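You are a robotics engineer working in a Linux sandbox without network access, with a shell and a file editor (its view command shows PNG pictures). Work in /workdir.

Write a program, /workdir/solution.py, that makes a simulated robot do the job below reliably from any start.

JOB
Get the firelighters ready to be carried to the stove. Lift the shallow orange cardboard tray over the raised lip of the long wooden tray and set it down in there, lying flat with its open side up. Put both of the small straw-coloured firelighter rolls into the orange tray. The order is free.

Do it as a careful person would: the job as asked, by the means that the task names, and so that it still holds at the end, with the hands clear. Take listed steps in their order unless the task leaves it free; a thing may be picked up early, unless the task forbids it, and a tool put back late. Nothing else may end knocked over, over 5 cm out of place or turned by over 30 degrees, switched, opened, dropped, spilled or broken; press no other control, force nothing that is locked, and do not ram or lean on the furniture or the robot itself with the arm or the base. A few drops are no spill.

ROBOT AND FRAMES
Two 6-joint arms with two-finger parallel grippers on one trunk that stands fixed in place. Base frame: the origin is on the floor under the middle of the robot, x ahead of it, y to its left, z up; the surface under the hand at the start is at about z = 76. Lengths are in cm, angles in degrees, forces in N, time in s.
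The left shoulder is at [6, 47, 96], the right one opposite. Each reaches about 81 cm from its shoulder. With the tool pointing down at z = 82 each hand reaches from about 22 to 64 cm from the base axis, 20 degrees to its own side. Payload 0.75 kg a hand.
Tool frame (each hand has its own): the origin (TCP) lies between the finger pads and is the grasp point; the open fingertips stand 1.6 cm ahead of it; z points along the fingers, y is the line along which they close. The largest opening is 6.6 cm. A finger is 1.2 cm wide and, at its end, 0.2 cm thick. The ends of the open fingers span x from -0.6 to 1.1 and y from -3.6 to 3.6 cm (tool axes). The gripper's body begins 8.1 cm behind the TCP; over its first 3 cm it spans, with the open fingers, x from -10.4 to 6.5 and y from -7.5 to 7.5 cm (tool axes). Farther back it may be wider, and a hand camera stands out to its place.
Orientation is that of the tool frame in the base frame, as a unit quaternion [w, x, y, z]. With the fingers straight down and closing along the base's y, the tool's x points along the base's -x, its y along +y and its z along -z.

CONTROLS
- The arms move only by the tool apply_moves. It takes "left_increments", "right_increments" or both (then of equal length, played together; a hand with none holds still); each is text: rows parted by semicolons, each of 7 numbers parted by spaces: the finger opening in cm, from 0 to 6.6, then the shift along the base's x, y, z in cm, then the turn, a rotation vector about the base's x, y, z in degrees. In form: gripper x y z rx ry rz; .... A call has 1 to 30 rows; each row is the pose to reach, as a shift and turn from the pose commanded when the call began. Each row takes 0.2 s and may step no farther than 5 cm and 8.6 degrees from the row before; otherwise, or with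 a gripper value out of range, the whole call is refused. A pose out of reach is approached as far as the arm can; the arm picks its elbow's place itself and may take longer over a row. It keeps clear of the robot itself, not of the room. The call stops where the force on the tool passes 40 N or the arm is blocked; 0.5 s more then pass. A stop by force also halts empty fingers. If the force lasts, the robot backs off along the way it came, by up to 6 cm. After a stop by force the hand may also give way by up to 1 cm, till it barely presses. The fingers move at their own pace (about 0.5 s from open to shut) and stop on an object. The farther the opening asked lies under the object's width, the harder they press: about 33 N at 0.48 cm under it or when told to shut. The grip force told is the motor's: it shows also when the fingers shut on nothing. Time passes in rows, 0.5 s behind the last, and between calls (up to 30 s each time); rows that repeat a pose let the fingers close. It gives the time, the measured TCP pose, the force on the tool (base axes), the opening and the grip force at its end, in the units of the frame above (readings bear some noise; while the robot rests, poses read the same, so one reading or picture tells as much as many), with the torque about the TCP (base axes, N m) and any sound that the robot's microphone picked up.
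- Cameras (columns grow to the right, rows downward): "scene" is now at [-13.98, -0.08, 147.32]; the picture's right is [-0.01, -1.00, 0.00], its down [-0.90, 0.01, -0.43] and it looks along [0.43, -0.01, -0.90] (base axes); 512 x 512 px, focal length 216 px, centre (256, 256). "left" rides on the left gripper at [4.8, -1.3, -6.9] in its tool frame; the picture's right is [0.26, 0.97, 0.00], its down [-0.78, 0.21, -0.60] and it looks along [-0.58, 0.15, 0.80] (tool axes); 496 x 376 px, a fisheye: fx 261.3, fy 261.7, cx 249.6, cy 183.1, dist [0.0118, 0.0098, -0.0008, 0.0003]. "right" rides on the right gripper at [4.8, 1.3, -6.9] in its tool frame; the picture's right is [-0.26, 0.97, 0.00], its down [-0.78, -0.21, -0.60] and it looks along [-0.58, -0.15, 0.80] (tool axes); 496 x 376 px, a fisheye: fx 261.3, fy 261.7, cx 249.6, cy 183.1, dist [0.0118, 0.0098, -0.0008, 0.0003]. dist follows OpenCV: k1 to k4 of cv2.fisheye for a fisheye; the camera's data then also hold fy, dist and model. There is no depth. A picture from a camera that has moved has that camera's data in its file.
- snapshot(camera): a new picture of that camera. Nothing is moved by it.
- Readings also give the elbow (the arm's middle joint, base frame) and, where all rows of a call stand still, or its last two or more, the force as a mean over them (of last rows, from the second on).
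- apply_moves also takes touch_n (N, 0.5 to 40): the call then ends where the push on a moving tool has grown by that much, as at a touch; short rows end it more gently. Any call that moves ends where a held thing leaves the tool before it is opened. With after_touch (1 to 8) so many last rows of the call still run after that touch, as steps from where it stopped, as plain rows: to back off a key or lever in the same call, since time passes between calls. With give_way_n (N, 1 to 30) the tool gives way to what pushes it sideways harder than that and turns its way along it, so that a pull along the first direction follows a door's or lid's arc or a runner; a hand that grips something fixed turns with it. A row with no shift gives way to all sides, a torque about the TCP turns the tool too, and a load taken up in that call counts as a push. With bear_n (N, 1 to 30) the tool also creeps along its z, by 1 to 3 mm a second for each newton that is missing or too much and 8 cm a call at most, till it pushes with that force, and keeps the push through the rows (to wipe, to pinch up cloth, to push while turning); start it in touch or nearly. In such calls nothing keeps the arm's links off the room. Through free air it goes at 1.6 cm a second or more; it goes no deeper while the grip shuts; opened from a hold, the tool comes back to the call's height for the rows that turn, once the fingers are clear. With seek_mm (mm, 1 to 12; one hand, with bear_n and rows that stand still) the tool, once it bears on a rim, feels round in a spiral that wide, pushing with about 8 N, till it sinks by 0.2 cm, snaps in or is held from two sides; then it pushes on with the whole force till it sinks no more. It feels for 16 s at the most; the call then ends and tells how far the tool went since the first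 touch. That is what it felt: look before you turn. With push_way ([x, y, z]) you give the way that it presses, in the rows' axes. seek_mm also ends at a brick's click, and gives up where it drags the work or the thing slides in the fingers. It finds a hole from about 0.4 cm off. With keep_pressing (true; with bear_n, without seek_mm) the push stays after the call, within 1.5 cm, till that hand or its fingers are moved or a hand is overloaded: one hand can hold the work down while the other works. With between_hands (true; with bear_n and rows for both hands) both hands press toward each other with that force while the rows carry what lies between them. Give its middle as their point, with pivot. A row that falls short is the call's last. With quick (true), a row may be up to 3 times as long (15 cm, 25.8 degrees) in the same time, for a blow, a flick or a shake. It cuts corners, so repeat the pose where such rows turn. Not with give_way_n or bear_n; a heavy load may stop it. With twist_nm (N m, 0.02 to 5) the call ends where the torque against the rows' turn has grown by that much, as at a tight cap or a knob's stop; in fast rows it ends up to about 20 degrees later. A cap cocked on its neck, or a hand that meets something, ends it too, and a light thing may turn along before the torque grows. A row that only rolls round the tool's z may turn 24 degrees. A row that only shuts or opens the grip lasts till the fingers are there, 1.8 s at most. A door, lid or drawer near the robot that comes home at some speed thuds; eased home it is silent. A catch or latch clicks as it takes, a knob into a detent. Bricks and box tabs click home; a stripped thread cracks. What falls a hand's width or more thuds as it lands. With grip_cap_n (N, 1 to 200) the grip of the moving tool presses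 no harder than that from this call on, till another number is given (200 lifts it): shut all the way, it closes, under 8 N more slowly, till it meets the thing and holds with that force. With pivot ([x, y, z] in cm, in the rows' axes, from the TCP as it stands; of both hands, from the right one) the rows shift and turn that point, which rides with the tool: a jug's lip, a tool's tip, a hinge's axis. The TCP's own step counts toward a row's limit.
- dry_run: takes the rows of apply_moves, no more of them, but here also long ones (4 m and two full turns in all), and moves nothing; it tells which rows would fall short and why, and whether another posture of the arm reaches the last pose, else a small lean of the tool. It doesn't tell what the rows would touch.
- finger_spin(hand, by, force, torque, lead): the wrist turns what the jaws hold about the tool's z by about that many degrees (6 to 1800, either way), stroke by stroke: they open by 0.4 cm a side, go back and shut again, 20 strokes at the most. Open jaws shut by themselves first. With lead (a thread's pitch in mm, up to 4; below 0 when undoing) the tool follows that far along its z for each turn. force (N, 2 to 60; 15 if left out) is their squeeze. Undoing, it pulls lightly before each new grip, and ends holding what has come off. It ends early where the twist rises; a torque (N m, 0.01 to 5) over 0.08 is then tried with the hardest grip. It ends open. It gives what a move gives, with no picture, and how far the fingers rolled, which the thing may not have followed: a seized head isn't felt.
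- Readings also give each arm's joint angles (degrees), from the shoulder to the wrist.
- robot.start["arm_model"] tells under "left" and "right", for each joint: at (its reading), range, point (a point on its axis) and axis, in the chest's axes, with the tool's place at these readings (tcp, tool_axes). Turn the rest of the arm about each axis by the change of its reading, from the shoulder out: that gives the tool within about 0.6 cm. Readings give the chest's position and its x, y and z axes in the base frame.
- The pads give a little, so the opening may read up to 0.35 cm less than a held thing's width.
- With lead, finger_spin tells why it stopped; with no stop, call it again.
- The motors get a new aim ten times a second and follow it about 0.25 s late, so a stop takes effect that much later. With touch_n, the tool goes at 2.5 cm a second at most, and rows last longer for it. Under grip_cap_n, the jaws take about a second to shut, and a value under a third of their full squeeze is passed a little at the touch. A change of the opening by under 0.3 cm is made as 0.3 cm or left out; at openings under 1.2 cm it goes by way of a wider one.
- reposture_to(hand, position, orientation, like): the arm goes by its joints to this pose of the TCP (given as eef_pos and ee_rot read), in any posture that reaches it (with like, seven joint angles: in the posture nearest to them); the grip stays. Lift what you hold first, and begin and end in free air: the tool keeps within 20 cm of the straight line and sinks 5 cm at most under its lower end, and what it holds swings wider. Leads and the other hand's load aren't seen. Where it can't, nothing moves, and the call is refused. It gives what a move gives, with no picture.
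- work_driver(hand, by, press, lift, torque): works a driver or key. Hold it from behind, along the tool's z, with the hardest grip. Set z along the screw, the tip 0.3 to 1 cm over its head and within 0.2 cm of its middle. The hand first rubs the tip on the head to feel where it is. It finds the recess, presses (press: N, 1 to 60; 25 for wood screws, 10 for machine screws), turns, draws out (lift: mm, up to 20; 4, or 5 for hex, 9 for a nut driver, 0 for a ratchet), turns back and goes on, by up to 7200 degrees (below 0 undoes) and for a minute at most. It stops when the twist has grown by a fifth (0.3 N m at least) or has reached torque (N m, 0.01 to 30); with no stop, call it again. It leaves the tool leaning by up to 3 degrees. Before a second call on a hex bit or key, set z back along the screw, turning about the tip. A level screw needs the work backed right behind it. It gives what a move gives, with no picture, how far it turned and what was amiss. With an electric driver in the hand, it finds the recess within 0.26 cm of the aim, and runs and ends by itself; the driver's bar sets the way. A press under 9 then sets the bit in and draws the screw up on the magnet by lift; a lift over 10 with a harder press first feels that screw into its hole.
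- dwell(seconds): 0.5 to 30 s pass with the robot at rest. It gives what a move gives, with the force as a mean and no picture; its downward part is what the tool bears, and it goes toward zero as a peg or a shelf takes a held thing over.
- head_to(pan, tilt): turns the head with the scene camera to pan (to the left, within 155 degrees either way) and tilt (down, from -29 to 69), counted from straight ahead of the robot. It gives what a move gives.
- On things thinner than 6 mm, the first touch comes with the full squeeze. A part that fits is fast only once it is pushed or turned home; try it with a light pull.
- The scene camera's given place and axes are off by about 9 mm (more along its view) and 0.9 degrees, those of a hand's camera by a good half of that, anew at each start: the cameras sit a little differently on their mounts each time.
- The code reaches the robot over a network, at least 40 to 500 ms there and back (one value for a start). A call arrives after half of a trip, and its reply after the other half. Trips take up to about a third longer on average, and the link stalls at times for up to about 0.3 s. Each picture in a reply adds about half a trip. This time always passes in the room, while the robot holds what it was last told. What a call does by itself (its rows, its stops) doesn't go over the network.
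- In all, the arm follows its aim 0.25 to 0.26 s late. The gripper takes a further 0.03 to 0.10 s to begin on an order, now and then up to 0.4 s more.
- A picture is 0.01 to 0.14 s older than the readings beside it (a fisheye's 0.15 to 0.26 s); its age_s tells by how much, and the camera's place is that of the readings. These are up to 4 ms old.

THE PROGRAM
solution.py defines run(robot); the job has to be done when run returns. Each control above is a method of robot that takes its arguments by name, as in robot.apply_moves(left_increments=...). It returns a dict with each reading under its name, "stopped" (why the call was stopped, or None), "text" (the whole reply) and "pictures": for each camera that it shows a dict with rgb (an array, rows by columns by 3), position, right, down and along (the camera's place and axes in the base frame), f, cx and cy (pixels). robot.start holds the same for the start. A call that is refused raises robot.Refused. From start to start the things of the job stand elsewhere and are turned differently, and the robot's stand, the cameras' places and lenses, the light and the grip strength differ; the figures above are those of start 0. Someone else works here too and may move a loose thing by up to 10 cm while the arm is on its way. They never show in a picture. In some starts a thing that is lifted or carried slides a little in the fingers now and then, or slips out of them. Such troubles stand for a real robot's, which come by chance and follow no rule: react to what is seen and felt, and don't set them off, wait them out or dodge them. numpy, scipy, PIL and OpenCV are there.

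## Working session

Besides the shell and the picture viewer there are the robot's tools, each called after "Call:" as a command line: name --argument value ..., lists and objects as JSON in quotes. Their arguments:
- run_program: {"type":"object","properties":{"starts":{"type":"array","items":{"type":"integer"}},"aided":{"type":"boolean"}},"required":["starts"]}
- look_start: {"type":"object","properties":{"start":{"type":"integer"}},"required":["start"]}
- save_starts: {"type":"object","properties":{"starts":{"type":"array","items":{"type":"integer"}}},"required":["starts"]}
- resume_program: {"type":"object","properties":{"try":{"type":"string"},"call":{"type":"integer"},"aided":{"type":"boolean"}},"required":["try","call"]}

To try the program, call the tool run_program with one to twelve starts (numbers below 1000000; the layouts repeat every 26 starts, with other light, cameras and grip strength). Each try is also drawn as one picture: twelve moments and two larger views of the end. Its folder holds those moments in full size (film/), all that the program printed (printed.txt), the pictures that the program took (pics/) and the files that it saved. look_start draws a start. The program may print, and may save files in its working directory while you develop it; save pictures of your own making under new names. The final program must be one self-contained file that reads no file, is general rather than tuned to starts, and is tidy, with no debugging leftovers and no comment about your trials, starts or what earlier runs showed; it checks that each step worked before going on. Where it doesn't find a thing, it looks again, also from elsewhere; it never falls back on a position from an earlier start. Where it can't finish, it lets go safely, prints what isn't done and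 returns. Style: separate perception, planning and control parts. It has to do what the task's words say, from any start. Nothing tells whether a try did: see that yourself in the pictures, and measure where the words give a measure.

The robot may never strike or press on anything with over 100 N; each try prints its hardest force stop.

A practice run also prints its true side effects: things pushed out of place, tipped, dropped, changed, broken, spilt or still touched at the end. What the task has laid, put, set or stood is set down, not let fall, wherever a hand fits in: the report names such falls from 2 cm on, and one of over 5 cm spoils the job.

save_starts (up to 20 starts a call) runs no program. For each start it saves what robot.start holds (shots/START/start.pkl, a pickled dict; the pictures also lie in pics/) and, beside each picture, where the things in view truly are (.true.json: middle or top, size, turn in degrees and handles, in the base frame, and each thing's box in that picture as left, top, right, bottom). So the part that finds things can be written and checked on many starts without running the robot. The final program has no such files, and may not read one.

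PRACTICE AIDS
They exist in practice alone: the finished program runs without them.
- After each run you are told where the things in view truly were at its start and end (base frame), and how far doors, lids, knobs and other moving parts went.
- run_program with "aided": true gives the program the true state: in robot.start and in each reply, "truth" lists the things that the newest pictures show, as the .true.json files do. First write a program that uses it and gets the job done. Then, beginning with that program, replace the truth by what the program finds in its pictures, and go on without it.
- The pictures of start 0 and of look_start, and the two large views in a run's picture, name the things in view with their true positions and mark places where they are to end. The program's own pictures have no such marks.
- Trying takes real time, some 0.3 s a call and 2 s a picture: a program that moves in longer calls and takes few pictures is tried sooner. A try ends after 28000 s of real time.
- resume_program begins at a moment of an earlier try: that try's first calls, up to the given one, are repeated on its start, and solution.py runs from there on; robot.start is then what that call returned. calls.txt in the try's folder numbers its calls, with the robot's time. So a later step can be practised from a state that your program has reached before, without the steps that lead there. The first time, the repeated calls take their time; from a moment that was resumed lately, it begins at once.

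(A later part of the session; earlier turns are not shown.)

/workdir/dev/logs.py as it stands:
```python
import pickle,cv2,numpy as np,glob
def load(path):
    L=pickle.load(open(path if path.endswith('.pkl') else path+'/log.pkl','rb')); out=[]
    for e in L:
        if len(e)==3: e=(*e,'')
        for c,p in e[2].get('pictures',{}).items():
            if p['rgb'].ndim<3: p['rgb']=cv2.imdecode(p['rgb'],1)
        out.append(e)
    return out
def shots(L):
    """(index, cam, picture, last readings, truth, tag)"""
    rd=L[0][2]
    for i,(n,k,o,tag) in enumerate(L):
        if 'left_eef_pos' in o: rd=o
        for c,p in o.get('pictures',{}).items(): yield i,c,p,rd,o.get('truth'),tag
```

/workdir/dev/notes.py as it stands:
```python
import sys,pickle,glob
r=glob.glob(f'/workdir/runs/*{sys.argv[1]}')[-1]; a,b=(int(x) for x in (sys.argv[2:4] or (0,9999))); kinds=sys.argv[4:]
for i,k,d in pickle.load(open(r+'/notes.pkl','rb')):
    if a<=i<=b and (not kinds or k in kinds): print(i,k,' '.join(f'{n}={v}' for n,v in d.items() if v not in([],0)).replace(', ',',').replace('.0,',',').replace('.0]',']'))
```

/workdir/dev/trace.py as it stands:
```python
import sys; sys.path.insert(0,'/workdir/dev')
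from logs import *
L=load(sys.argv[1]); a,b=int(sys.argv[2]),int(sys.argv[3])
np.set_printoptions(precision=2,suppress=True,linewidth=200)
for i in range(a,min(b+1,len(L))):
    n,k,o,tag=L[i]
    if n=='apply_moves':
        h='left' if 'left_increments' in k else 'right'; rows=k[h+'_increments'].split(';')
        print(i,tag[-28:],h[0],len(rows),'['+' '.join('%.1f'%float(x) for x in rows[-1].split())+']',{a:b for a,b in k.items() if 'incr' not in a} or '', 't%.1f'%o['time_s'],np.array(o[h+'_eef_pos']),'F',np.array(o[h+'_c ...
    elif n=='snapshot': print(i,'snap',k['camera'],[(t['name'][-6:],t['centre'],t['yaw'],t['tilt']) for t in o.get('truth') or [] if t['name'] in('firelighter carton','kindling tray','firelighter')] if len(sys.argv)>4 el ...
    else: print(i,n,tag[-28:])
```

Call:
run_program --starts '[16,23,24,25,26,28,29,30]' --aided true

```text
start 16: the program ran to its end; ended at 179 s after 95 calls; force stops 0; side effects: none; picture: runs/012_start16/film.png
truly, at the start (base frame, cm): firelighter carton middle [39.4, -14.9, 77.0], turned -62.0 degrees; kindling tray middle [42.6, 15.0, 78.5], turned 92.0 degrees; firelighter middle [31.8, -3.8, 77.3], turned -3.0 degrees; firelighter middle [23.8, 12.0, 77.3], turned -75.0 degrees; photo slide middle [50.0, -13.5, 76.1], turned -90.0 degrees; photo slide middle [50.0, -20.0, 76.1], turned -89.0 degrees; money jar lid middle [59.9, -32.0, 89.8], turned to -0.0 degrees (shut 0.0, open 110.0); money jar zero button middle [63.0, -32.0, 90.9], slid to -0.0 (shut 0.0, open 0.2); photo slide middle [57.0, -13.5, 76.1], turned -92.0 degrees; photo slide middle [57.0, -20.0, 76.1], turned -87.0 degrees; counting money jar middle [60.5, -32.0, 83.0], turned -90.0 degrees; coin middle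 [49.0, -41.0, 76.1], turned -30.0 degrees
truly, at the end (base frame, cm): firelighter carton middle [41.5, 16.2, 77.8], turned 89.0 degrees; kindling tray middle [42.5, 15.1, 78.5], turned 92.0 degrees; firelighter middle [41.7, 12.7, 78.5], turned -2.0 degrees; firelighter middle [40.6, 19.7, 78.4], turned 178.0 degrees; tin of metal polish middle [31.0, -59.0, 77.1], turned -90.0 degrees; coin middle [49.0, -41.0, 76.1], turned -30.0 degrees; coin middle [49.5, -44.6, 76.1], turned -30.0 degrees; coin middle [48.5, -48.2, 76.1], turned -30.0 degrees; money jar lid middle [59.9, -32.0, 89.8], turned to -0.0 degrees (shut 0.0, open 110.0); battery tester middle [54.0, 40.0, 77.3], turned -90.0 degrees; coin middle [53.0, -41.0, 76.1], turned -30.0 degrees; coin middle [53.8, -44.6, 76.1], turned -30.0 degrees; coin middle [52.9, -48.2, 76.1], turned -30.0 degrees; money jar zero button middle [63.0, -32.0, 90.9], slid to -0.0 (shut 0.0, open 0.2); photo slide middle [50.0, -20.0, 76.1], turned -89.0 degrees; counting money jar middle [60.5, -32.0, 83.0], turned -90.0 degrees
truly, parts that move: money jar lid turns from 0 (shut) to 110 (open) degrees: -0 at the start, -0 to -0 on the way, -0 at the end; money jar zero button slides from 0 (shut) to 2 (open) mm: -0 at the start, -0 to -0 on the way, -0 at the end; battery tester button slides from 0 (shut) to 2 (open) mm: -0 at the start, -0 to -0 on the way, -0 at the end; slide viewer switch turns from 0 (shut) to 24 (open) degrees: -0 at the start, -0 to -0 on the way, -0 at the end; music box lid turns from 0 (shut) to 95 (open) degrees: -0 at the start, -0 to -0 on the way, -0 at the end
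Looking again: the orange tray needs another grasp
Done: the orange tray lies in the wooden tray with both rolls in it.

start 23: the program ran to its end; ended at 127 s after 69 calls; force stops 0; side effects: none; picture: runs/012_start23/film.png
truly, at the start (base frame, cm): firelighter carton middle [47.2, -14.6, 77.0], turned -1.0 degrees; kindling tray middle [43.0, 9.0, 78.5], turned 90.0 degrees; firelighter middle [27.7, -4.4, 77.3], turned 46.0 degrees; firelighter middle [31.1, 10.6, 77.3], turned -63.0 degrees; photo slide middle [50.0, -23.5, 76.1], turned -90.0 degrees; photo slide middle [50.0, -30.0, 76.1], turned -89.0 degrees; photo slide middle [57.0, -23.5, 76.1], turned -92.0 degrees; money jar lid middle [59.9, -42.0, 89.8], turned to -0.0 degrees (shut 0.0, open 110.0); battery tester button middle [52.0, 28.0, 78.4], slid to -0.0 (shut 0.0, open 0.2); photo slide middle [57.0, -30.0, 76.1], turned -87.0 degrees; money jar zero button middle [63.0, -42.0, 90.9], slid to -0.0 (shut 0.0, open 0.2); battery tester middle [54.0, 30.0, 77.3], turned -90.0 degrees; slide viewer middle [64.3, -10.0, 80.2], turned 90.0 degrees; counting money jar middle [60.5, -42.0, 83.0], turned -90.0 degrees; rechargeable battery middle [61.0, 22.0, 76.7], turned -180.0 degrees; rechargeable battery middle [65.0, 22.0, 76.7], turned -180.0 degrees
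truly, at the end (base frame, cm): firelighter carton middle [42.7, 6.7, 77.8], turned 88.0 degrees; kindling tray middle [43.0, 9.0, 78.5], turned 90.0 degrees; firelighter middle [42.7, 10.5, 78.5], turned 177.0 degrees; firelighter middle [42.8, 3.9, 78.5], turned -92.0 degrees; money jar lid middle [59.9, -42.0, 89.8], turned to -0.0 degrees (shut 0.0, open 110.0); photo slide middle [50.0, -30.0, 76.1], turned -89.0 degrees; lantern crank middle [33.0, 66.1, 79.4], turned to 0.0 degrees (shut 0.0, open 360.0); coin middle [49.0, -51.0, 76.1], turned -30.0 degrees; battery tester button middle [52.0, 28.0, 78.4], slid to -0.0 (shut 0.0, open 0.2); photo slide middle [50.0, -23.5, 76.1], turned -90.0 degrees; coin middle [49.6, -54.6, 76.1], turned -30.0 degrees; nutcracker lever middle [55.0, 61.4, 92.8], turned to -0.0 degrees (shut 0.0, open 61.0); battery tester middle [54.0, 30.0, 77.3], turned -90.0 degrees; tin of metal polish middle [31.0, -69.0, 77.1], turned -90.0 degrees; money jar zero button middle [63.0, -42.0, 90.9], slid to -0.0 (shut 0.0, open 0.2); coin middle [48.6, -58.2, 76.1], turned -30.0 degrees
truly, parts that move: money jar lid turns from 0 (shut) to 110 (open) degrees: -0 at the start, -0 to -0 on the way, -0 at the end; battery tester button slides from 0 (shut) to 2 (open) mm: -0 at the start, -0 to -0 on the way, -0 at the end; money jar zero button slides from 0 (shut) to 2 (open) mm: -0 at the start, -0 to -0 on the way, -0 at the end; lantern crank turns from 0 (shut) to 360 (open) degrees: 0 at the start, 0 to 0 on the way, 0 at the end; nutcracker lever turns from 0 (shut) to 61 (open) degrees: -0 at the start, -0 to -0 on the way, -0 at the end; slide viewer switch turns from 0 (shut) to 24 (open) degrees: -0 at the start, -0 to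 -0 on the way, -0 at the end; lantern switch turns from 0 (shut) to 24 (open) degrees: -0 at the start, -0 to -0 on the way, -0 at the end
Done: the orange tray lies in the wooden tray with both rolls in it.

start 24: the program ran to its end; ended at 172 s after 85 calls; force stops 0; side effects: none; picture: runs/012_start24/film.png
truly, at the start (base frame, cm): firelighter carton middle [47.5, -12.8, 77.0], turned 75.0 degrees; kindling tray middle [49.4, 19.8, 78.5], turned 175.0 degrees; firelighter middle [40.4, -0.3, 77.3], turned -72.0 degrees; firelighter middle [42.4, 6.9, 77.3], turned 169.0 degrees; photo slide middle [65.0, -18.5, 76.1], turned -90.0 degrees; photo slide middle [65.0, -25.0, 76.1], turned -89.0 degrees; photo slide middle [72.0, -18.5, 76.1], turned -92.0 degrees; photo slide middle [72.0, -25.0, 76.1], turned -87.0 degrees; money jar lid middle [74.9, -37.0, 89.8], turned to -0.0 degrees (shut 0.0, open 110.0)
truly, at the end (base frame, cm): firelighter carton middle [47.6, 20.7, 77.8], turned 173.0 degrees; kindling tray middle [49.4, 19.8, 78.5], turned 175.0 degrees; firelighter middle [50.3, 20.0, 78.5], turned -98.0 degrees; firelighter middle [44.9, 20.7, 78.5], turned 84.0 degrees; tin of metal polish middle [46.0, -64.0, 77.1], turned -90.0 degrees
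truly, parts that move: money jar lid turns from 0 (shut) to 110 (open) degrees: -0 at the start, -0 to -0 on the way, -0 at the end; money jar zero button slides from 0 (shut) to 2 (open) mm: -0 at the start, -0 to -0 on the way, -0 at the end; slide viewer switch turns from 0 (shut) to 24 (open) degrees: -0 at the start, -0 to -0 on the way, -0 at the end; battery tester button slides from 0 (shut) to 2 (open) mm: -0 at the start, -0 to -0 on the way, -0 at the end
Done: the orange tray lies in the wooden tray with both rolls in it.

start 25: the program ran to its end; ended at 145 s after 88 calls; force stops 0; side effects: none; picture: runs/012_start25/film.png
truly, at the start (base frame, cm): firelighter carton middle [40.8, -14.5, 77.0], turned -51.0 degrees; kindling tray middle [49.1, 12.1, 78.5], turned -102.0 degrees; firelighter middle [29.3, -8.5, 77.3], turned -97.0 degrees; firelighter middle [29.1, 0.8, 77.3], turned 99.0 degrees; money jar lid middle [64.9, -37.0, 89.8], turned to -0.0 degrees (shut 0.0, open 110.0); money jar zero button middle [68.0, -37.0, 90.9], slid to -0.0 (shut 0.0, open 0.2); photo slide middle [55.0, -25.0, 76.1], turned -89.0 degrees; counting money jar middle [65.5, -37.0, 83.0], turned -90.0 degrees; photo slide middle [55.0, -18.5, 76.1], turned -90.0 degrees; coin middle [54.0, -46.0, 76.1], turned -30.0 degrees; photo slide middle [62.0, -25.0, 76.1], turned -87.0 degrees; coin middle [58.0, -46.0, 76.1], turned -30.0 degrees; photo slide middle [62.0, -18.5, 76.1], turned -92.0 degrees; coin middle [62.1, -46.0, 76.1], turned -30.0 degrees; coin middle [53.5, -53.2, 76.1], turned -30.0 degrees; coin middle [63.0, -49.6, 76.1], turned -30.0 degrees
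truly, at the end (base frame, cm): firelighter carton middle [48.5, 12.3, 77.8], turned -104.0 degrees; kindling tray middle [49.1, 12.1, 78.5], turned -102.0 degrees; firelighter middle [48.2, 9.4, 78.5], turned -14.0 degrees; firelighter middle [48.9, 15.5, 78.5], turned 166.0 degrees; tin of metal polish middle [36.0, -64.0, 77.1], turned -90.0 degrees; coin middle [54.0, -46.0, 76.1], turned -30.0 degrees; battery tester button middle [57.0, 33.0, 78.4], slid to -0.0 (shut 0.0, open 0.2); coin middle [54.5, -49.6, 76.1], turned -30.0 degrees; coin middle [53.5, -53.2, 76.1], turned -30.0 degrees; money jar lid middle [64.9, -37.0, 89.8], turned to -0.0 degrees (shut 0.0, open 110.0); lantern crank middle [38.0, 71.0, 79.4], turned to 0.0 degrees (shut 0.0, open 360.0); photo slide middle [55.0, -25.0, 76.1], turned -89.0 degrees; battery tester middle [59.0, 35.0, 77.3], turned -90.0 degrees; coin middle [58.0, -46.0, 76.1], turned -30.0 degrees
truly, parts that move: money jar lid turns from 0 (shut) to 110 (open) degrees: -0 at the start, -0 to -0 on the way, -0 at the end; money jar zero button slides from 0 (shut) to 2 (open) mm: -0 at the start, -0 to -0 on the way, -0 at the end; lantern crank turns from 0 (shut) to 360 (open) degrees: 0 at the start, 0 to 0 on the way, 0 at the end; slide viewer switch turns from 0 (shut) to 24 (open) degrees: -0 at the start, -0 to -0 on the way, -0 at the end; battery tester button slides from 0 (shut) to 2 (open) mm: -0 at the start, -0 to -0 on the way, -0 at the end; lighter trigger slides from 0 (shut) to 4 (open) mm: -0 at the start, -0 to -0 on the way, -0 at the end
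Done: the orange tray lies in the wooden tray with both rolls in it.

start 26: the program ran to its end; ended at 145 s after 90 calls; force stops 0; side effects: none; picture: runs/012_start26/film.png
truly, at the start (base frame, cm): firelighter carton middle [37.9, -13.1, 77.0], turned 138.0 degrees; kindling tray middle [43.9, 15.3, 78.5], turned 73.0 degrees; firelighter middle [25.7, -3.2, 77.3], turned -114.0 degrees; firelighter middle [27.4, 7.5, 77.3], turned 9.0 degrees; money jar lid middle [59.9, -32.0, 89.8], turned to -0.0 degrees (shut 0.0, open 110.0); photo slide middle [50.0, -20.0, 76.1], turned -89.0 degrees; photo slide middle [50.0, -13.5, 76.1], turned -90.0 degrees; money jar zero button middle [63.0, -32.0, 90.9], slid to -0.0 (shut 0.0, open 0.2); photo slide middle [57.0, -20.0, 76.1], turned -87.0 degrees; photo slide middle [57.0, -13.5, 76.1], turned -92.0 degrees; counting money jar middle [60.5, -32.0, 83.0], turned -90.0 degrees; coin middle [49.0, -41.0, 76.1], turned -30.0 degrees; coin middle [53.0, -41.0, 76.1], turned -30.0 degrees; coin middle [49.5, -44.6, 76.1], turned -30.0 degrees; coin middle [53.8, -44.6, 76.1], turned -30.0 degrees; coin middle [48.5, -48.2, 76.1], turned -30.0 degrees
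truly, at the end (base frame, cm): firelighter carton middle [44.3, 14.7, 77.8], turned -107.0 degrees; kindling tray middle [43.9, 15.3, 78.5], turned 73.0 degrees; firelighter middle [43.7, 12.0, 78.5], turned -17.0 degrees; firelighter middle [44.9, 18.0, 78.5], turned 163.0 degrees; tin of metal polish middle [31.0, -59.0, 77.1], turned -90.0 degrees; battery tester button middle [52.0, 38.0, 78.4], slid to -0.0 (shut 0.0, open 0.2); coin middle [49.0, -41.0, 76.1], turned -30.0 degrees; coin middle [49.5, -44.6, 76.1], turned -30.0 degrees; coin middle [48.5, -48.2, 76.1], turned -30.0 degrees; money jar lid middle [59.9, -32.0, 89.8], turned to -0.0 degrees (shut 0.0, open 110.0); battery tester middle [54.0, 40.0, 77.3], turned -90.0 degrees; coin middle [53.0, -41.0, 76.1], turned -30.0 degrees; coin middle [53.8, -44.6, 76.1], turned -30.0 degrees; coin middle [52.9, -48.2, 76.1], turned -30.0 degrees; money jar zero button middle [63.0, -32.0, 90.9], slid to -0.0 (shut 0.0, open 0.2); photo slide middle [50.0, -20.0, 76.1], turned -89.0 degrees
truly, parts that move: money jar lid turns from 0 (shut) to 110 (open) degrees: -0 at the start, -0 to -0 on the way, -0 at the end; money jar zero button slides from 0 (shut) to 2 (open) mm: -0 at the start, -0 to -0 on the way, -0 at the end; slide viewer switch turns from 0 (shut) to 24 (open) degrees: -0 at the start, -0 to -0 on the way, -0 at the end; battery tester button slides from 0 (shut) to 2 (open) mm: -0 at the start, -0 to -0 on the way, -0 at the end; music box lid turns from 0 (shut) to 95 (open) degrees: -0 at the start, -0 to -0 on the way, -0 at the end
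Done: the orange tray lies in the wooden tray with both rolls in it.

start 28: the program ran to its end; ended at 141 s after 88 calls; force stops 0; side effects: none; picture: runs/012_start28/film.png
truly, at the start (base frame, cm): firelighter carton middle [40.0, -15.2, 77.0], turned -84.0 degrees; kindling tray middle [49.2, 12.3, 78.5], turned 91.0 degrees; firelighter middle [29.7, 2.9, 77.3], turned -152.0 degrees; firelighter middle [36.6, 15.2, 77.3], turned -89.0 degrees; photo slide middle [55.0, -18.5, 76.1], turned -90.0 degrees; photo slide middle [55.0, -25.0, 76.1], turned -89.0 degrees; photo slide middle [62.0, -18.5, 76.1], turned -92.0 degrees; photo slide middle [62.0, -25.0, 76.1], turned -87.0 degrees; money jar lid middle [64.9, -37.0, 89.8], turned to -0.0 degrees (shut 0.0, open 110.0); money jar zero button middle [68.0, -37.0, 90.9], slid to -0.0 (shut 0.0, open 0.2); counting money jar middle [65.5, -37.0, 83.0], turned -90.0 degrees; slide viewer middle [69.3, -5.0, 80.2], turned 90.0 degrees; coin middle [54.0, -46.0, 76.1], turned -30.0 degrees; battery tester button middle [57.0, 33.0, 78.4], slid to -0.0 (shut 0.0, open 0.2); coin middle [54.5, -49.6, 76.1], turned -30.0 degrees; battery tester middle [59.0, 35.0, 77.3], turned -90.0 degrees
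truly, at the end (base frame, cm): firelighter carton middle [48.6, 13.2, 77.8], turned -91.0 degrees; kindling tray middle [49.2, 12.3, 78.5], turned 91.0 degrees; firelighter middle [48.6, 16.0, 78.5], turned -2.0 degrees; firelighter middle [47.9, 9.8, 78.5], turned 177.0 degrees; tin of metal polish middle [36.0, -64.0, 77.1], turned -90.0 degrees; coin middle [54.0, -46.0, 76.1], turned -30.0 degrees; coin middle [54.5, -49.6, 76.1], turned -30.0 degrees; coin middle [53.5, -53.2, 76.1], turned -30.0 degrees; lantern crank middle [38.0, 71.0, 79.4], turned to 0.0 degrees (shut 0.0, open 360.0); money jar lid middle [64.9, -37.0, 89.8], turned to -0.0 degrees (shut 0.0, open 110.0); photo slide middle [55.0, -25.0, 76.1], turned -89.0 degrees; battery tester middle [59.0, 35.0, 77.3], turned -90.0 degrees; coin middle [58.0, -46.0, 76.1], turned -30.0 degrees
truly, parts that move: money jar lid turns from 0 (shut) to 110 (open) degrees: -0 at the start, -0 to -0 on the way, -0 at the end; money jar zero button slides from 0 (shut) to 2 (open) mm: -0 at the start, -0 to -0 on the way, -0 at the end; battery tester button slides from 0 (shut) to 2 (open) mm: -0 at the start, -0 to -0 on the way, -0 at the end; lantern crank turns from 0 (shut) to 360 (open) degrees: 0 at the start, 0 to 0 on the way, 0 at the end; slide viewer switch turns from 0 (shut) to 24 (open) degrees: -0 at the start, -0 to -0 on the way, -0 at the end; lighter trigger slides from 0 (shut) to 4 (open) mm: -0 at the start, -0 to -0 on the way, -0 at the end
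Done: the orange tray lies in the wooden tray with both rolls in it.

start 29: the program ran to its end; ended at 287 s after 172 calls; force stops 0; side effects: none; picture: runs/012_start29/film.png
truly, at the start (base frame, cm): firelighter carton middle [43.0, -15.0, 77.0], turned -180.0 degrees; kindling tray middle [44.1, 7.2, 78.5], turned -100.0 degrees; firelighter middle [30.0, -8.3, 77.3], turned 113.0 degrees; firelighter middle [23.8, 11.2, 77.3], turned 157.0 degrees; photo slide middle [50.0, -23.5, 76.1], turned -90.0 degrees; photo slide middle [50.0, -30.0, 76.1], turned -89.0 degrees; money jar lid middle [59.9, -42.0, 89.8], turned to -0.0 degrees (shut 0.0, open 110.0); photo slide middle [57.0, -23.5, 76.1], turned -92.0 degrees; photo slide middle [57.0, -30.0, 76.1], turned -87.0 degrees; money jar zero button middle [63.0, -42.0, 90.9], slid to -0.0 (shut 0.0, open 0.2); counting money jar middle [60.5, -42.0, 83.0], turned -90.0 degrees; battery tester button middle [52.0, 28.0, 78.4], slid to -0.0 (shut 0.0, open 0.2); slide viewer middle [64.3, -10.0, 80.2], turned 90.0 degrees; coin middle [49.0, -51.0, 76.1], turned -30.0 degrees; battery tester middle [54.0, 30.0, 77.3], turned -90.0 degrees; rechargeable battery middle [61.0, 22.0, 76.7], turned 180.0 degrees
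truly, at the end (base frame, cm): firelighter carton middle [41.9, 4.0, 77.8], turned -101.0 degrees; kindling tray middle [44.1, 7.2, 78.5], turned -100.0 degrees; firelighter middle [41.9, 2.9, 79.9], turned 76.0 degrees; firelighter middle [41.5, 6.3, 78.5], turned -10.0 degrees; photo slide middle [50.0, -30.0, 76.1], turned -89.0 degrees; battery tester button middle [52.0, 28.0, 78.4], slid to -0.0 (shut 0.0, open 0.2); money jar lid middle [59.9, -42.0, 89.8], turned to -0.0 degrees (shut 0.0, open 110.0); coin middle [49.0, -51.0, 76.1], turned -30.0 degrees; photo slide middle [50.0, -23.5, 76.1], turned -90.0 degrees; battery tester middle [54.0, 30.0, 77.3], turned -90.0 degrees; coin middle [49.5, -54.6, 76.1], turned -30.0 degrees; money jar zero button middle [63.0, -42.0, 90.9], slid to -0.0 (shut 0.0, open 0.2); tin of metal polish middle [31.0, -69.0, 77.1], turned -90.0 degrees; coin middle [53.0, -51.0, 76.1], turned -30.0 degrees; coin middle [48.5, -58.2, 76.1], turned -30.0 degrees; counting money jar middle [60.5, -42.0, 83.0], turned -90.0 degrees
truly, parts that move: money jar lid turns from 0 (shut) to 110 (open) degrees: -0 at the start, -0 to -0 on the way, -0 at the end; money jar zero button slides from 0 (shut) to 2 (open) mm: -0 at the start, -0 to -0 on the way, -0 at the end; battery tester button slides from 0 (shut) to 2 (open) mm: -0 at the start, -0 to -0 on the way, -0 at the end; lantern crank turns from 0 (shut) to 360 (open) degrees: 0 at the start, 0 to 0 on the way, 0 at the end; nutcracker lever turns from 0 (shut) to 61 (open) degrees: -0 at the start, -0 to -0 on the way, -0 at the end; lantern switch turns from 0 (shut) to 24 (open) degrees: -0 at the start, -0 to -0 on the way, -0 at the end; slide viewer switch turns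 from 0 (shut) to 24 (open) degrees: -0 at the start, -0 to -0 on the way, -0 at the end; lighter trigger slides from 0 (shut) to 4 (open) mm: -0 at the start, -0 to -0 on the way, -0 at the end
Not done: 1 of the rolls not in the orange tray

start 30: the program ran to its end; ended at 140 s after 85 calls; force stops 0; side effects: none; picture: runs/012_start30/film.png
truly, at the start (base frame, cm): firelighter carton middle [44.7, -14.3, 77.0], turned 177.0 degrees; kindling tray middle [48.7, 12.5, 78.5], turned -90.0 degrees; firelighter middle [27.9, -9.9, 77.3], turned -176.0 degrees; firelighter middle [35.7, 17.4, 77.3], turned 105.0 degrees; photo slide middle [55.0, -18.5, 76.1], turned -90.0 degrees; photo slide middle [55.0, -25.0, 76.1], turned -89.0 degrees; photo slide middle [62.0, -18.5, 76.1], turned -92.0 degrees; photo slide middle [62.0, -25.0, 76.1], turned -87.0 degrees; money jar lid middle [64.9, -37.0, 89.8], turned to -0.0 degrees (shut 0.0, open 110.0); battery tester middle [59.0, 35.0, 77.3], turned -90.0 degrees; slide viewer switch middle [71.9, -2.5, 84.9], turned to -0.0 degrees (shut 0.0, open 24.0); slide viewer middle [69.3, -5.0, 80.2], turned 90.0 degrees; rechargeable battery middle [66.0, 27.0, 76.7], turned 180.0 degrees; money jar zero button middle [68.0, -37.0, 90.9], slid to -0.0 (shut 0.0, open 0.2); counting money jar middle [65.5, -37.0, 83.0], turned -90.0 degrees
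truly, at the end (base frame, cm): firelighter carton middle [47.8, 13.4, 77.8], turned -91.0 degrees; kindling tray middle [48.7, 12.5, 78.5], turned -90.0 degrees; firelighter middle [47.6, 9.8, 78.5], turned 178.0 degrees; firelighter middle [48.3, 16.0, 78.5], turned 179.0 degrees; tin of metal polish middle [36.0, -64.0, 77.1], turned -90.0 degrees; coin middle [54.0, -46.0, 76.1], turned -30.0 degrees; coin middle [54.5, -49.6, 76.1], turned -30.0 degrees; lantern crank middle [38.0, 71.0, 79.4], turned to 0.0 degrees (shut 0.0, open 360.0); coin middle [53.5, -53.2, 76.1], turned -30.0 degrees; money jar lid middle [64.9, -37.0, 89.8], turned to -0.0 degrees (shut 0.0, open 110.0); photo slide middle [55.0, -25.0, 76.1], turned -89.0 degrees; battery tester middle [59.0, 35.0, 77.3], turned -90.0 degrees; coin middle [58.0, -46.0, 76.1], turned -30.0 degrees
truly, parts that move: money jar lid turns from 0 (shut) to 110 (open) degrees: -0 at the start, -0 to -0 on the way, -0 at the end; slide viewer switch turns from 0 (shut) to 24 (open) degrees: -0 at the start, -0 to -0 on the way, -0 at the end; money jar zero button slides from 0 (shut) to 2 (open) mm: -0 at the start, -0 to -0 on the way, -0 at the end; lantern crank turns from 0 (shut) to 360 (open) degrees: 0 at the start, 0 to 0 on the way, 0 at the end; battery tester button slides from 0 (shut) to 2 (open) mm: -0 at the start, -0 to -0 on the way, -0 at the end
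Done: the orange tray lies in the wooden tray with both rolls in it.
```

```bash
cd /workdir; python dev/events.py runs/012_start29; python dev/notes.py 012_start29 | cut -c1-260; cat runs/012_start29/printed.txt
```

```text
== runs/012_start29
   38 inhand ighter was None now [ 1.3 -0.1  0.4  0.1  1.7] gap 2.31 z 90.4 at [43.2  5.8 90.3]
   45 moved ighter (array([42.5,  6. , 82.1]), -11.0, 16) -> (array([42.2,  6.7, 78.5]), -9.0, 0) hands [40.7  5.5 88.1] [ 23.9 -38.  103.4]
   68 moved ighter (array([43. ,  3.9, 81.6]), 77.0, 3) -> (array([41.9,  2.9, 79.9]), 76.0, 33) hands [41.  7. 90.] [ 24.2 -37.8 103.3]
   68 moved ighter (array([42.2,  6.7, 78.5]), -9.0, 0) -> (array([41.5,  6.3, 78.5]), -10.0, 0) hands [41.  7. 90.] [ 24.2 -37.8 103.3]
4 survey offset=[0,0] tray=([43.2,5.3,78.5],80,0) carton=([42.2,-17.1,77],180,0) loose=[([23.2,9.6,77.2],150,0),([29.2,-10.4,77.2],105,0)] tsc=[0.93,0.86] cc=[4.1,23.8] spots=[(1,[23,10]),(0.954,[29,-10]),(0.288,[63,19]),(0.163,[57,32])]
4 plan offset=[0,0] hand=right thing=orange tray at=([42.2,-17.1,77],180,0) to=([42.7,2.8,77.8],-100,0) into=wooden tray cost=0.9 opening=3.8 lean=7
6 carton offset=[0,0] seen=([44.1,-15.4,77],-178,4) was=([42.2,-17.1,77],180,0) fit=[1.3,1,4]
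8 carton offset=[1.9,1.7] seen=([41.7,-16.6,77.3],-177,4) was=([42.2,-17.1,77],-178,0) fit=[1,1,4]
8 aim offset=[1.4,2.2] v=[-0.4,0.5,0.2,-0,0,0.2]
9 settled offset=[1.4,2.2]
12 load offset=[1.4,2.2] load=([41.7,-17.4,84.7],-178,6) grasp=[6.9,-1,1.2] fit=[0.3,1,6]
14 load offset=[1.4,2.2] load=([42.7,2.6,85.9],-100,8) grasp=[7,-1.2,1.1] fit=[0.8,1,8]
15 carried offset=[1.4,2.2] seen=([43.4,2.9,85.9],-103,7) load=([42.7,2.6,85.9],-100,8) fit=[8.4,9.1]
15 over offset=[0.8,2] v=[-0.8,-0.1,-8.5,-0,-0,0.1]
17 load offset=[0.8,2] load=([42.5,2.7,83.3],-100,8) grasp=[6.9,-1.2,1.3] fit=[0.5,1,8]
18 carried offset=[0.8,2] seen=([42.3,2.7,83.3],-101,7) load=([42.5,2.7,83.3],-100,8) fit=[7.2,9.1]
18 over offset=[1,2] v=[0.3,0.1,-6.1,-0,-0,-0.1]
19 lowered offset=[1,2] v=0.3
20 load offset=[1,2] load=([42.4,3,77.7],-100,4) grasp=[6.9,-1.2,1.2] fit=[0.3,1,4]
24 carton offset=[1,2] seen=([42.4,2.1,77.4],-100,4) was=([42.6,2.8,77.8],-100,0) fit=[1,1,4]
24 inspect offset=[0.8,1.3] tray=([43,5.3,78.5],80,0) carton=([42.6,2.8,77.8],-100,0) loose=[([23.2,9.6,77.2],150,0),([29.2,-10.4,77.2],105,0)]
28 survey offset=[0.8,1.3] tray=([43,5.3,78.5],80,0) carton=([41.8,2.3,77.8],-101,0) loose=[([23.2,9.6,77.2],150,0),([29.2,-10.4,77.2],105,0)] tsc=[0.9,0.66] cc=[0.8,23.1] spots=[(1,[23,10]),(1,[29,-10]),(0.374,[63,19]),(0.17,[57,32])]
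28 plan offset=[0.8,1.3] hand=left thing=firelighter roll at=([23.2,9.6,77.2],150,0) to=([42.4,5.1,78.4],-11,0) into=orange tray cost=2.1 opening=5.6 lean=17
30 roll offset=[0.8,1.3] seen=([22.4,8.8,77.2],158,0) was=([23.2,9.6,77.2],150,0) f=[([22.4,8.8],[1,0.2,6.79,2.21,1,1,1])]
32 roll offset=[0,0.5] seen=([23.7,9.9,77.2],159,0) was=([23.2,9.6,77.2],158,0) f=[([23.7,9.9],[1,0.18,6.86,2.18,1,1,1])]
32 aim offset=[0.5,0.8] v=[0.5,0.3,-0,0.1,-0,1.1]
33 settled offset=[0.5,0.8] v=-0.1
38 load offset=[0.5,0.8] load=([42.4,5.2,89.5],-10,3) grasp=[-1,-0.2,0.9] rise=0.18
38 carton offset=[0.5,0.8] seen=([41.3,2.4,77.8],-98,1) was=([41.8,2.3,77.8],-101,0) fit=[0.5,1,1]
38 over offset=[0,0.9] v=[-0.7,0.1,-11.1,-2.7,-1.6,2.2]
40 load offset=[0,0.9] load=([42.1,5.3,81.4],-8,3) grasp=[-0.9,-0.2,0.9] rise=0.27
40 carton offset=[0,0.9] seen=([42.1,2.6,77.6],-97,1) was=([41.8,2.3,77.8],-98,0) fit=[0.5,1,1]
40 over offset=[0.2,1.3] v=[0.3,0.2,-3,-2.7,-1.1,0.8]
41 lowered offset=[0.2,1.3]
45 carton offset=[0.2,1.3] seen=([41.5,2.2,78],-98,3) was=([41.8,2.3,77.8],-97,0) fit=[0.8,1,3]
45 inspect offset=[-0.1,1.3] tray=([43,5.3,78.5],80,0) carton=([41.8,2.3,77.8],-98,0) packed=[([41.3,4.4,78.4],171,0)] loose=[([29.2,-10.4,77.2],105,0)] f=[([41.3,4.4],[1,0.32,7.01,2.13,1,1,1])]
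49 survey offset=[-0.1,1.3] tray=([43,5.3,78.5],80,0) carton=([41.4,2.7,77.8],-100,0) packed=[([41,4.9,78.4],169,0)] loose=[([29.2,-10.4,77.2],105,0)] tsc=[0.92,0.54] cc=[1.3,24.6] spots=[(1,[29,-10]),(0.363,[63,19]),(0.153,[56,32]),(0.053,[54,26])]
49 plan offset=[-0.1,1.3] hand=right thing=firelighter roll at=([29.2,-10.4,77.2],105,0) to=([41,0.1,78.4],80,0) into=orange tray cost=4.4 opening=5.6 lean=21
51 roll offset=[-0.1,1.3] seen=([29.9,-10.6,77.2],111,0) was=([29.2,-10.4,77.2],105,0) f=[([29.9,-10.6],[1,0.17,6.47,2.03,1,1,1])]
53 roll offset=[0.6,1.1] seen=([28.9,-10,77.2],110,0) was=([29.2,-10.4,77.2],111,0) f=[([28.9,-10],[1,0.14,6.4,1.98,1,1,1])]
53 aim offset=[0.3,1.5] v=[-0.3,0.4,-0.1,-0.3,0.1,-1]
54 settled offset=[0.3,1.5] v=-0.2
58 load offset=[0.3,1.5] load=([40.6,-1.8,86.2],80,0) grasp=[0.4,-0,0.7] rise=0.11
58 carton offset=[0.3,1.5] seen=([42.2,2.9,77.4],-100,1) was=([41.4,2.7,77.8],-100,0) fit=[2.2,1,1]
58 over offset=[1.1,1.7] v=[1.1,2.1,-7.8,-0.1,0.4,0.1]
60 load offset=[1.1,1.7] load=([41.2,0.9,81.4],80,1) grasp=[-0.4,-0,0.7] rise=0.11
60 carton offset=[1.1,1.7] seen=([41.2,3.1,77.2],-99,2) was=([41.4,2.7,77.8],-100,0) fit=[1.5,1,2]
60 over offset=[0.9,2.1] v=[-0.4,-0.4,-3,0,0.6,0.3]
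62 lowered offset=[0.9,2.1] v=0.3
68 carton offset=[0.9,2.1] seen=([40.7,1,78.1],-98,4) was=([41.4,2.7,77.8],-99,0) fit=[0.9,1,4]
68 inspect offset=[0.1,0.4] tray=([43,5.3,78.5],80,0) carton=([41.4,2.7,77.8],-98,0) packed=[([41.8,4.3,78.4],158,0)] f=[([41.8,4.3],[0.35,0.22,7.47,2.93,1,1,0.92]),([42.5,1.9],[0.3,0.24,7.95,2.97,1,1,0.92])]
70 survey offset=[0.1,0.4] tray=([43,5.3,78.5],80,0) carton=([40.8,2.2,77.8],-100,0) packed=[([41.3,3.8,78.4],156,0)] tsc=[0.92,0.7] cc=[2.2,23.2] spots=[(0.233,[63,19]),(0.181,[56,32]),(0.067,[50,25]),(0.051,[48,29])]
72 survey offset=[0.1,0.4] tray=([43.3,5.4,78.5],80,0) carton=([41.1,2.3,77.8],-101,0) packed=[([41.6,3.9,78.4],155,0)] tsc=[0.92,0.7] cc=[1.6,24.9] spots=[(0.172,[57,32]),(0.088,[50,25]),(0.044,[54,27]),(0.028,[50,28])]
74 survey offset=[0.1,0.4] tray=([43.5,5,78.5],80,0) carton=([41.2,1.7,77.8],-100,0) packed=[([41.7,3.3,78.4],156,0)] tsc=[0.91,0.71] cc=[1.6,42.2] spots=[(0.322,[58,32]),(0.238,[64,18]),(0.077,[50,26]),(0.075,[49,29])]
76 survey offset=[0.1,0.4] tray=([42.5,5.7,78.5],80,0) carton=([40.3,2.7,77.8],-101,0) packed=[([40.8,4.3,78.4],155,0)] tsc=[0.9,0.71] cc=[3.7,25] spots=[(0.195,[57,32]),(0.053,[38,40]),(0.034,[48,26]),(0.031,[54,27])]
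78 carton offset=[0.1,0.4] seen=([41.5,2.7,77.8],-98,5) was=([40.3,2.7,77.8],-101,0) fit=[3.4,1,5]
78 inspect offset=[1.4,0.4] tray=([42.5,5.7,78.5],80,0) carton=([40.3,2.7,77.8],-98,0) packed=[([39.7,4.7,78.4],167,0)] f=[([39.7,4.7],[0.5,0.22,8.33,2.78,1,1,0.83]),([41.1,2.2],[0.29,0.25,7.96,2.98,1,1,0.9]),([40.6,4.3],[0.23,0.24,7.48,3.03,1,1,0.93])]
102 survey offset=[1.4,0.4] tray=([43,5.3,78.5],80,0) carton=([40.8,2.2,77.8],-102,0) packed=[([40.4,4.3,78.4],163,0)] tsc=[0.92,0.69] cc=[1.1,44.4] spots=[(0.169,[56,32]),(0.119,[63,19]),(0.062,[48,29]),(0.048,[54,26])]
104 survey offset=[1.4,0.4] tray=([43.3,5.4,78.5],81,0) carton=([41.1,2.3,77.8],-102,0) packed=[([40.6,4.4,78.4],163,0)] tsc=[0.92,0.7] cc=[0.9,26] spots=[(0.178,[57,32]),(0.083,[63,19]),(0.061,[49,30]),(0.059,[50,25])]
106 survey offset=[1.4,0.4] tray=([43.6,5,78.5],80,0) carton=([41.2,1.8,77.8],-101,0) packed=[([40.8,3.8,78.4],164,0)] tsc=[0.91,0.71] cc=[1,43.8] spots=[(0.263,[58,32]),(0.082,[64,18]),(0.065,[49,29]),(0.064,[55,26])]
108 survey offset=[1.4,0.4] tray=([42.4,5.7,78.5],80,0) carton=([40.3,2.7,77.8],-100,0) packed=[([39.8,4.7,78.4],164,0)] tsc=[0.9,0.72] cc=[1.9,24.7] spots=[(0.196,[57,32]),(0.046,[48,27]),(0.045,[38,40]),(0.029,[54,27])]
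110 carton offset=[1.4,0.4] seen=([40.1,2.7,78],-98,4) was=([40.3,2.7,77.8],-100,0) fit=[0.7,1,4]
110 inspect offset=[1.2,0.4] tray=([42.4,5.7,78.5],80,0) carton=([40.3,2.7,77.8],-98,0) f=[([40,4.5],[0.59,0.21,8.11,2.74,1,1,0.9]),([41,1.8],[0.19,0.24,8.08,3.05,1,1,0.88]),([41,2.1],[0.24,0.24,8.03,3.02,1,1,0.91]),([40.3,4.3],[0.28,0.24,7.37,2.99,1,1,0.94]),
134 survey offset=[1.2,0.4] tray=([43,5.3,78.5],80,0) carton=([40.8,2.2,77.8],-102,0) tsc=[0.93,0.69] cc=[1.6,25.5] spots=[(0.171,[56,32]),(0.035,[54,26]),(0.028,[38,40]),(0.017,[63,19])]
136 survey offset=[1.2,0.4] tray=([43.3,5.4,78.5],81,0) carton=([41.1,2.3,77.8],-101,0) tsc=[0.92,0.7] cc=[1.5,24.2] spots=[(0.219,[57,32]),(0.085,[50,25]),(0.04,[54,27]),(0.036,[62,20])]
138 survey offset=[1.2,0.4] tray=([43.5,5,78.5],80,0) carton=([41.3,1.8,77.8],-101,0) tsc=[0.91,0.71] cc=[1.4,42.3] spots=[(0.258,[58,32]),(0.088,[64,18]),(0.074,[55,26]),(0.07,[50,25])]
140 survey offset=[1.2,0.4] tray=([42.5,5.7,78.5],80,0) carton=([40.2,2.7,77.8],-101,0) tsc=[0.9,0.72] cc=[1.5,25] spots=[(0.169,[56,32]),(0.093,[62,19]),(0.049,[49,25]),(0.038,[54,26])]
142 carton offset=[1.2,0.4] seen=([40.2,2.7,78],-98,3) was=([40.2,2.7,77.8],-101,0) fit=[0.6,1,3]
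142 inspect offset=[1.2,0.5] tray=([42.5,5.7,78.5],80,0) carton=([40.2,2.7,77.8],-98,0) packed=[([40.3,4.6,78.4],165,0)] f=[([40,4.6],[0.54,0.24,8.16,2.77,1,1,0.88]),([41.2,1.8],[0.17,0.26,8.07,3.07,1,1,0.89]),([40.5,4.4],[0.26,0.26,7.45,3,1,1,0.93]),([40.5,4.
166 survey offset=[1.2,0.5] tray=([43,5.3,78.5],80,0) carton=([40.8,2.2,77.8],-101,0) packed=[([41,4.1,78.4],161,0)] tsc=[0.93,0.7] cc=[1.5,24.8] spots=[(0.169,[56,32]),(0.043,[54,26]),(0.031,[38,40]),(0.015,[50,-36])]
168 survey offset=[1.2,0.5] tray=([43.3,5.4,78.5],81,0) carton=([41.1,2.3,77.8],-101,0) packed=[([41.3,4.2,78.4],161,0)] tsc=[0.92,0.7] cc=[1.4,25.4] spots=[(0.207,[57,32]),(0.076,[50,25]),(0.042,[63,19]),(0.04,[54,27])]
170 survey offset=[1.2,0.5] tray=([43.6,5,78.5],80,0) carton=([41.3,1.7,77.8],-101,0) packed=[([41.5,3.6,78.4],161,0)] tsc=[0.9,0.71] cc=[0.8,42] spots=[(0.251,[58,32]),(0.168,[64,19]),(0.076,[49,29]),(0.067,[55,26])]
172 survey offset=[1.2,0.5] tray=([42.4,5.7,78.5],80,0) carton=([40.2,2.6,77.8],-100,0) packed=[([40.4,4.5,78.4],162,0)] tsc=[0.9,0.72] cc=[4.2,24.6] spots=[(0.204,[57,32]),(0.066,[38,40]),(0.056,[49,25]),(0.039,[54,26])]
Not done: 1 of the rolls not in the orange tray
```

```bash
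cd /workdir && python dev/trace.py runs/012_start29 53 69 t; cat dev/pics.py; python dev/pics.py 012_start29:45,53,58,60,68,78
```

```text
53 snap right [('carton', [42.4, 4.5, 77.8], -101.0, 0), ('g tray', [44.1, 7.2, 78.5], -100.0, 0), ('ighter', [30.0, -8.3, 77.3], 113.0, 0), ('ighter', [42.2, 6.7, 78.5], -9.0, 0)]
54 move/grasp/settle/come_down r 8 [5.6 -0.3 0.4 -3.4 -0.3 0.1 -1.0] {'touch_n': 24.0} t100.2 [ 29.95 -10.23  78.07] F [ 0.8 -1.9  5.7] gap 5.76 0.0 
55 move/grasp/grip r 1 [0.0 0.0 0.0 0.0 0.0 0.0 0.0] {'grip_cap_n': 10.0} t103.4 [ 29.84 -10.19  77.95] F [-4.3 -2.9  3.6] gap 2.33 9.6 
56 move/bring/carry/rise r 6 [0.0 0.0 0.0 9.6 -0.0 0.0 -0.0]  t105.3 [ 29.5  -10.61  85.76] F [-1.8  0.  -9.8] gap 2.31 8.6 
57 move/bring/carry r 9 [0.0 11.1 10.5 0.0 0.9 -0.4 -29.5]  t108.0 [40.96  0.03 86.89] F [-13.8 -17.7   0.5] gap 2.31 9.2 
58 snap right [('carton', [42.4, 4.5, 77.8], -101.0, 0), ('g tray', [44.1, 7.2, 78.5], -100.0, 0), ('ighter', [41.7, 1.9, 86.3], 78.0, 3), ('ighter', [42.2, 6.7, 78.5], -9.0, 0)]
59 move/bring/line_up/come_down r 8 [0.0 1.1 1.9 -5.3 0.0 -0.0 0.1]  t110.5 [42.19  2.16 82.14] F [ 0.  -0.1  5.2] gap 2.31 9.0 
60 snap right [('carton', [42.4, 4.5, 77.8], -101.0, 0), ('g tray', [44.1, 7.2, 78.5], -100.0, 0), ('ighter', [43.0, 3.9, 81.6], 77.0, 3), ('ighter', [42.2, 6.7, 78.5], -9.0, 0)]
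61 bring/lower/settle/come_down r 8 [0.0 -0.4 -0.4 -3.2 0.0 0.6 0.3] {'touch_n': 24.0} t113.1 [41.65  1.9  79.3 ] F [3.6 4.9 7.2] gap 2.31 9.7 
62 bring/lower/settle/come_down r 4 [0.0 0.1 -0.1 -0.4 -0.6 0.3 -0.2] {'touch_n': 24.0} t114.7 [41.64  1.93 79.23] F [-12.  -14.3   7.3] gap 2.33 8.6 
63 move/grip r 1 [3.6 0.0 0.0 0.0 0.0 0.0 0.0]  t115.8 [41.55  1.77 78.58] F [2.8 4.2 5.6] gap 3.61 0.0 
64 nspect/look_at/withdraw/rise r 8 [3.6 0.0 0.0 13.2 0.0 -0.0 -0.0]  t118.0 [41.29  1.51 88.56] F [-1.  -0.9 -7.6] gap 3.63 0.0 
65 nspect/look_at/withdraw/rise r 4 [3.6 0.0 0.0 0.4 0.0 -0.0 0.0]  t119.5 [41.27  1.49 88.97] F [-1.4 -1.5 -8.1] gap 3.63 0.1 
66 ove/inspect/look_at/withdraw r 15 [6.6 -17.7 -39.8 11.2 -13.9 17.3 -79.5]  t123.3 [ 24.24 -37.76 103.41] F [8.9 6.  4. ] gap 6.6 0.1 
67 move/inspect/look_at l 13 [6.6 17.1 -31.5 -13.5 -9.6 -7.4 -0.3]  t126.6 [41.03  6.96 89.97] F [-13.1  15.6  -1.1] gap 6.6 0.1 
68 snap left [('carton', [41.9, 4.0, 77.8], -101.0, 0), ('g tray', [44.1, 7.2, 78.5], -100.0, 0), ('ighter', [41.9, 2.9, 79.9], 76.0, 33), ('ighter', [41.5, 6.3, 78.5], -10.0, 0)]
69 withdraw l 13 [6.6 -17.1 31.5 13.5 9.6 7.4 0.3]  t130.2 [ 24.15  37.72 103.75] F [ 9.8 -6.2  4.9] gap 6.6 0.0 
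import sys,glob; sys.path.insert(0,'/workdir/dev')
from logs import *; from show import *
ims=[]
for spec in sys.argv[1:]:
    r,ii=spec.split(':'); L=load(glob.glob(f'/workdir/runs/*{r}')[-1]); ii=[int(x) for x in ii.split(',')]
    for i,c,p,rd,T,tag in shots(L):
        if i in ii: ims.append(lab(p['rgb'] if c!='scene' else cv2.resize(p['rgb'][110:298,132:380],(496,376),interpolation=cv2.INTER_CUBIC),f'{r[-3:]}:{i}'))
sheet(ims,4,'/workdir/v/a.png',.75)
```

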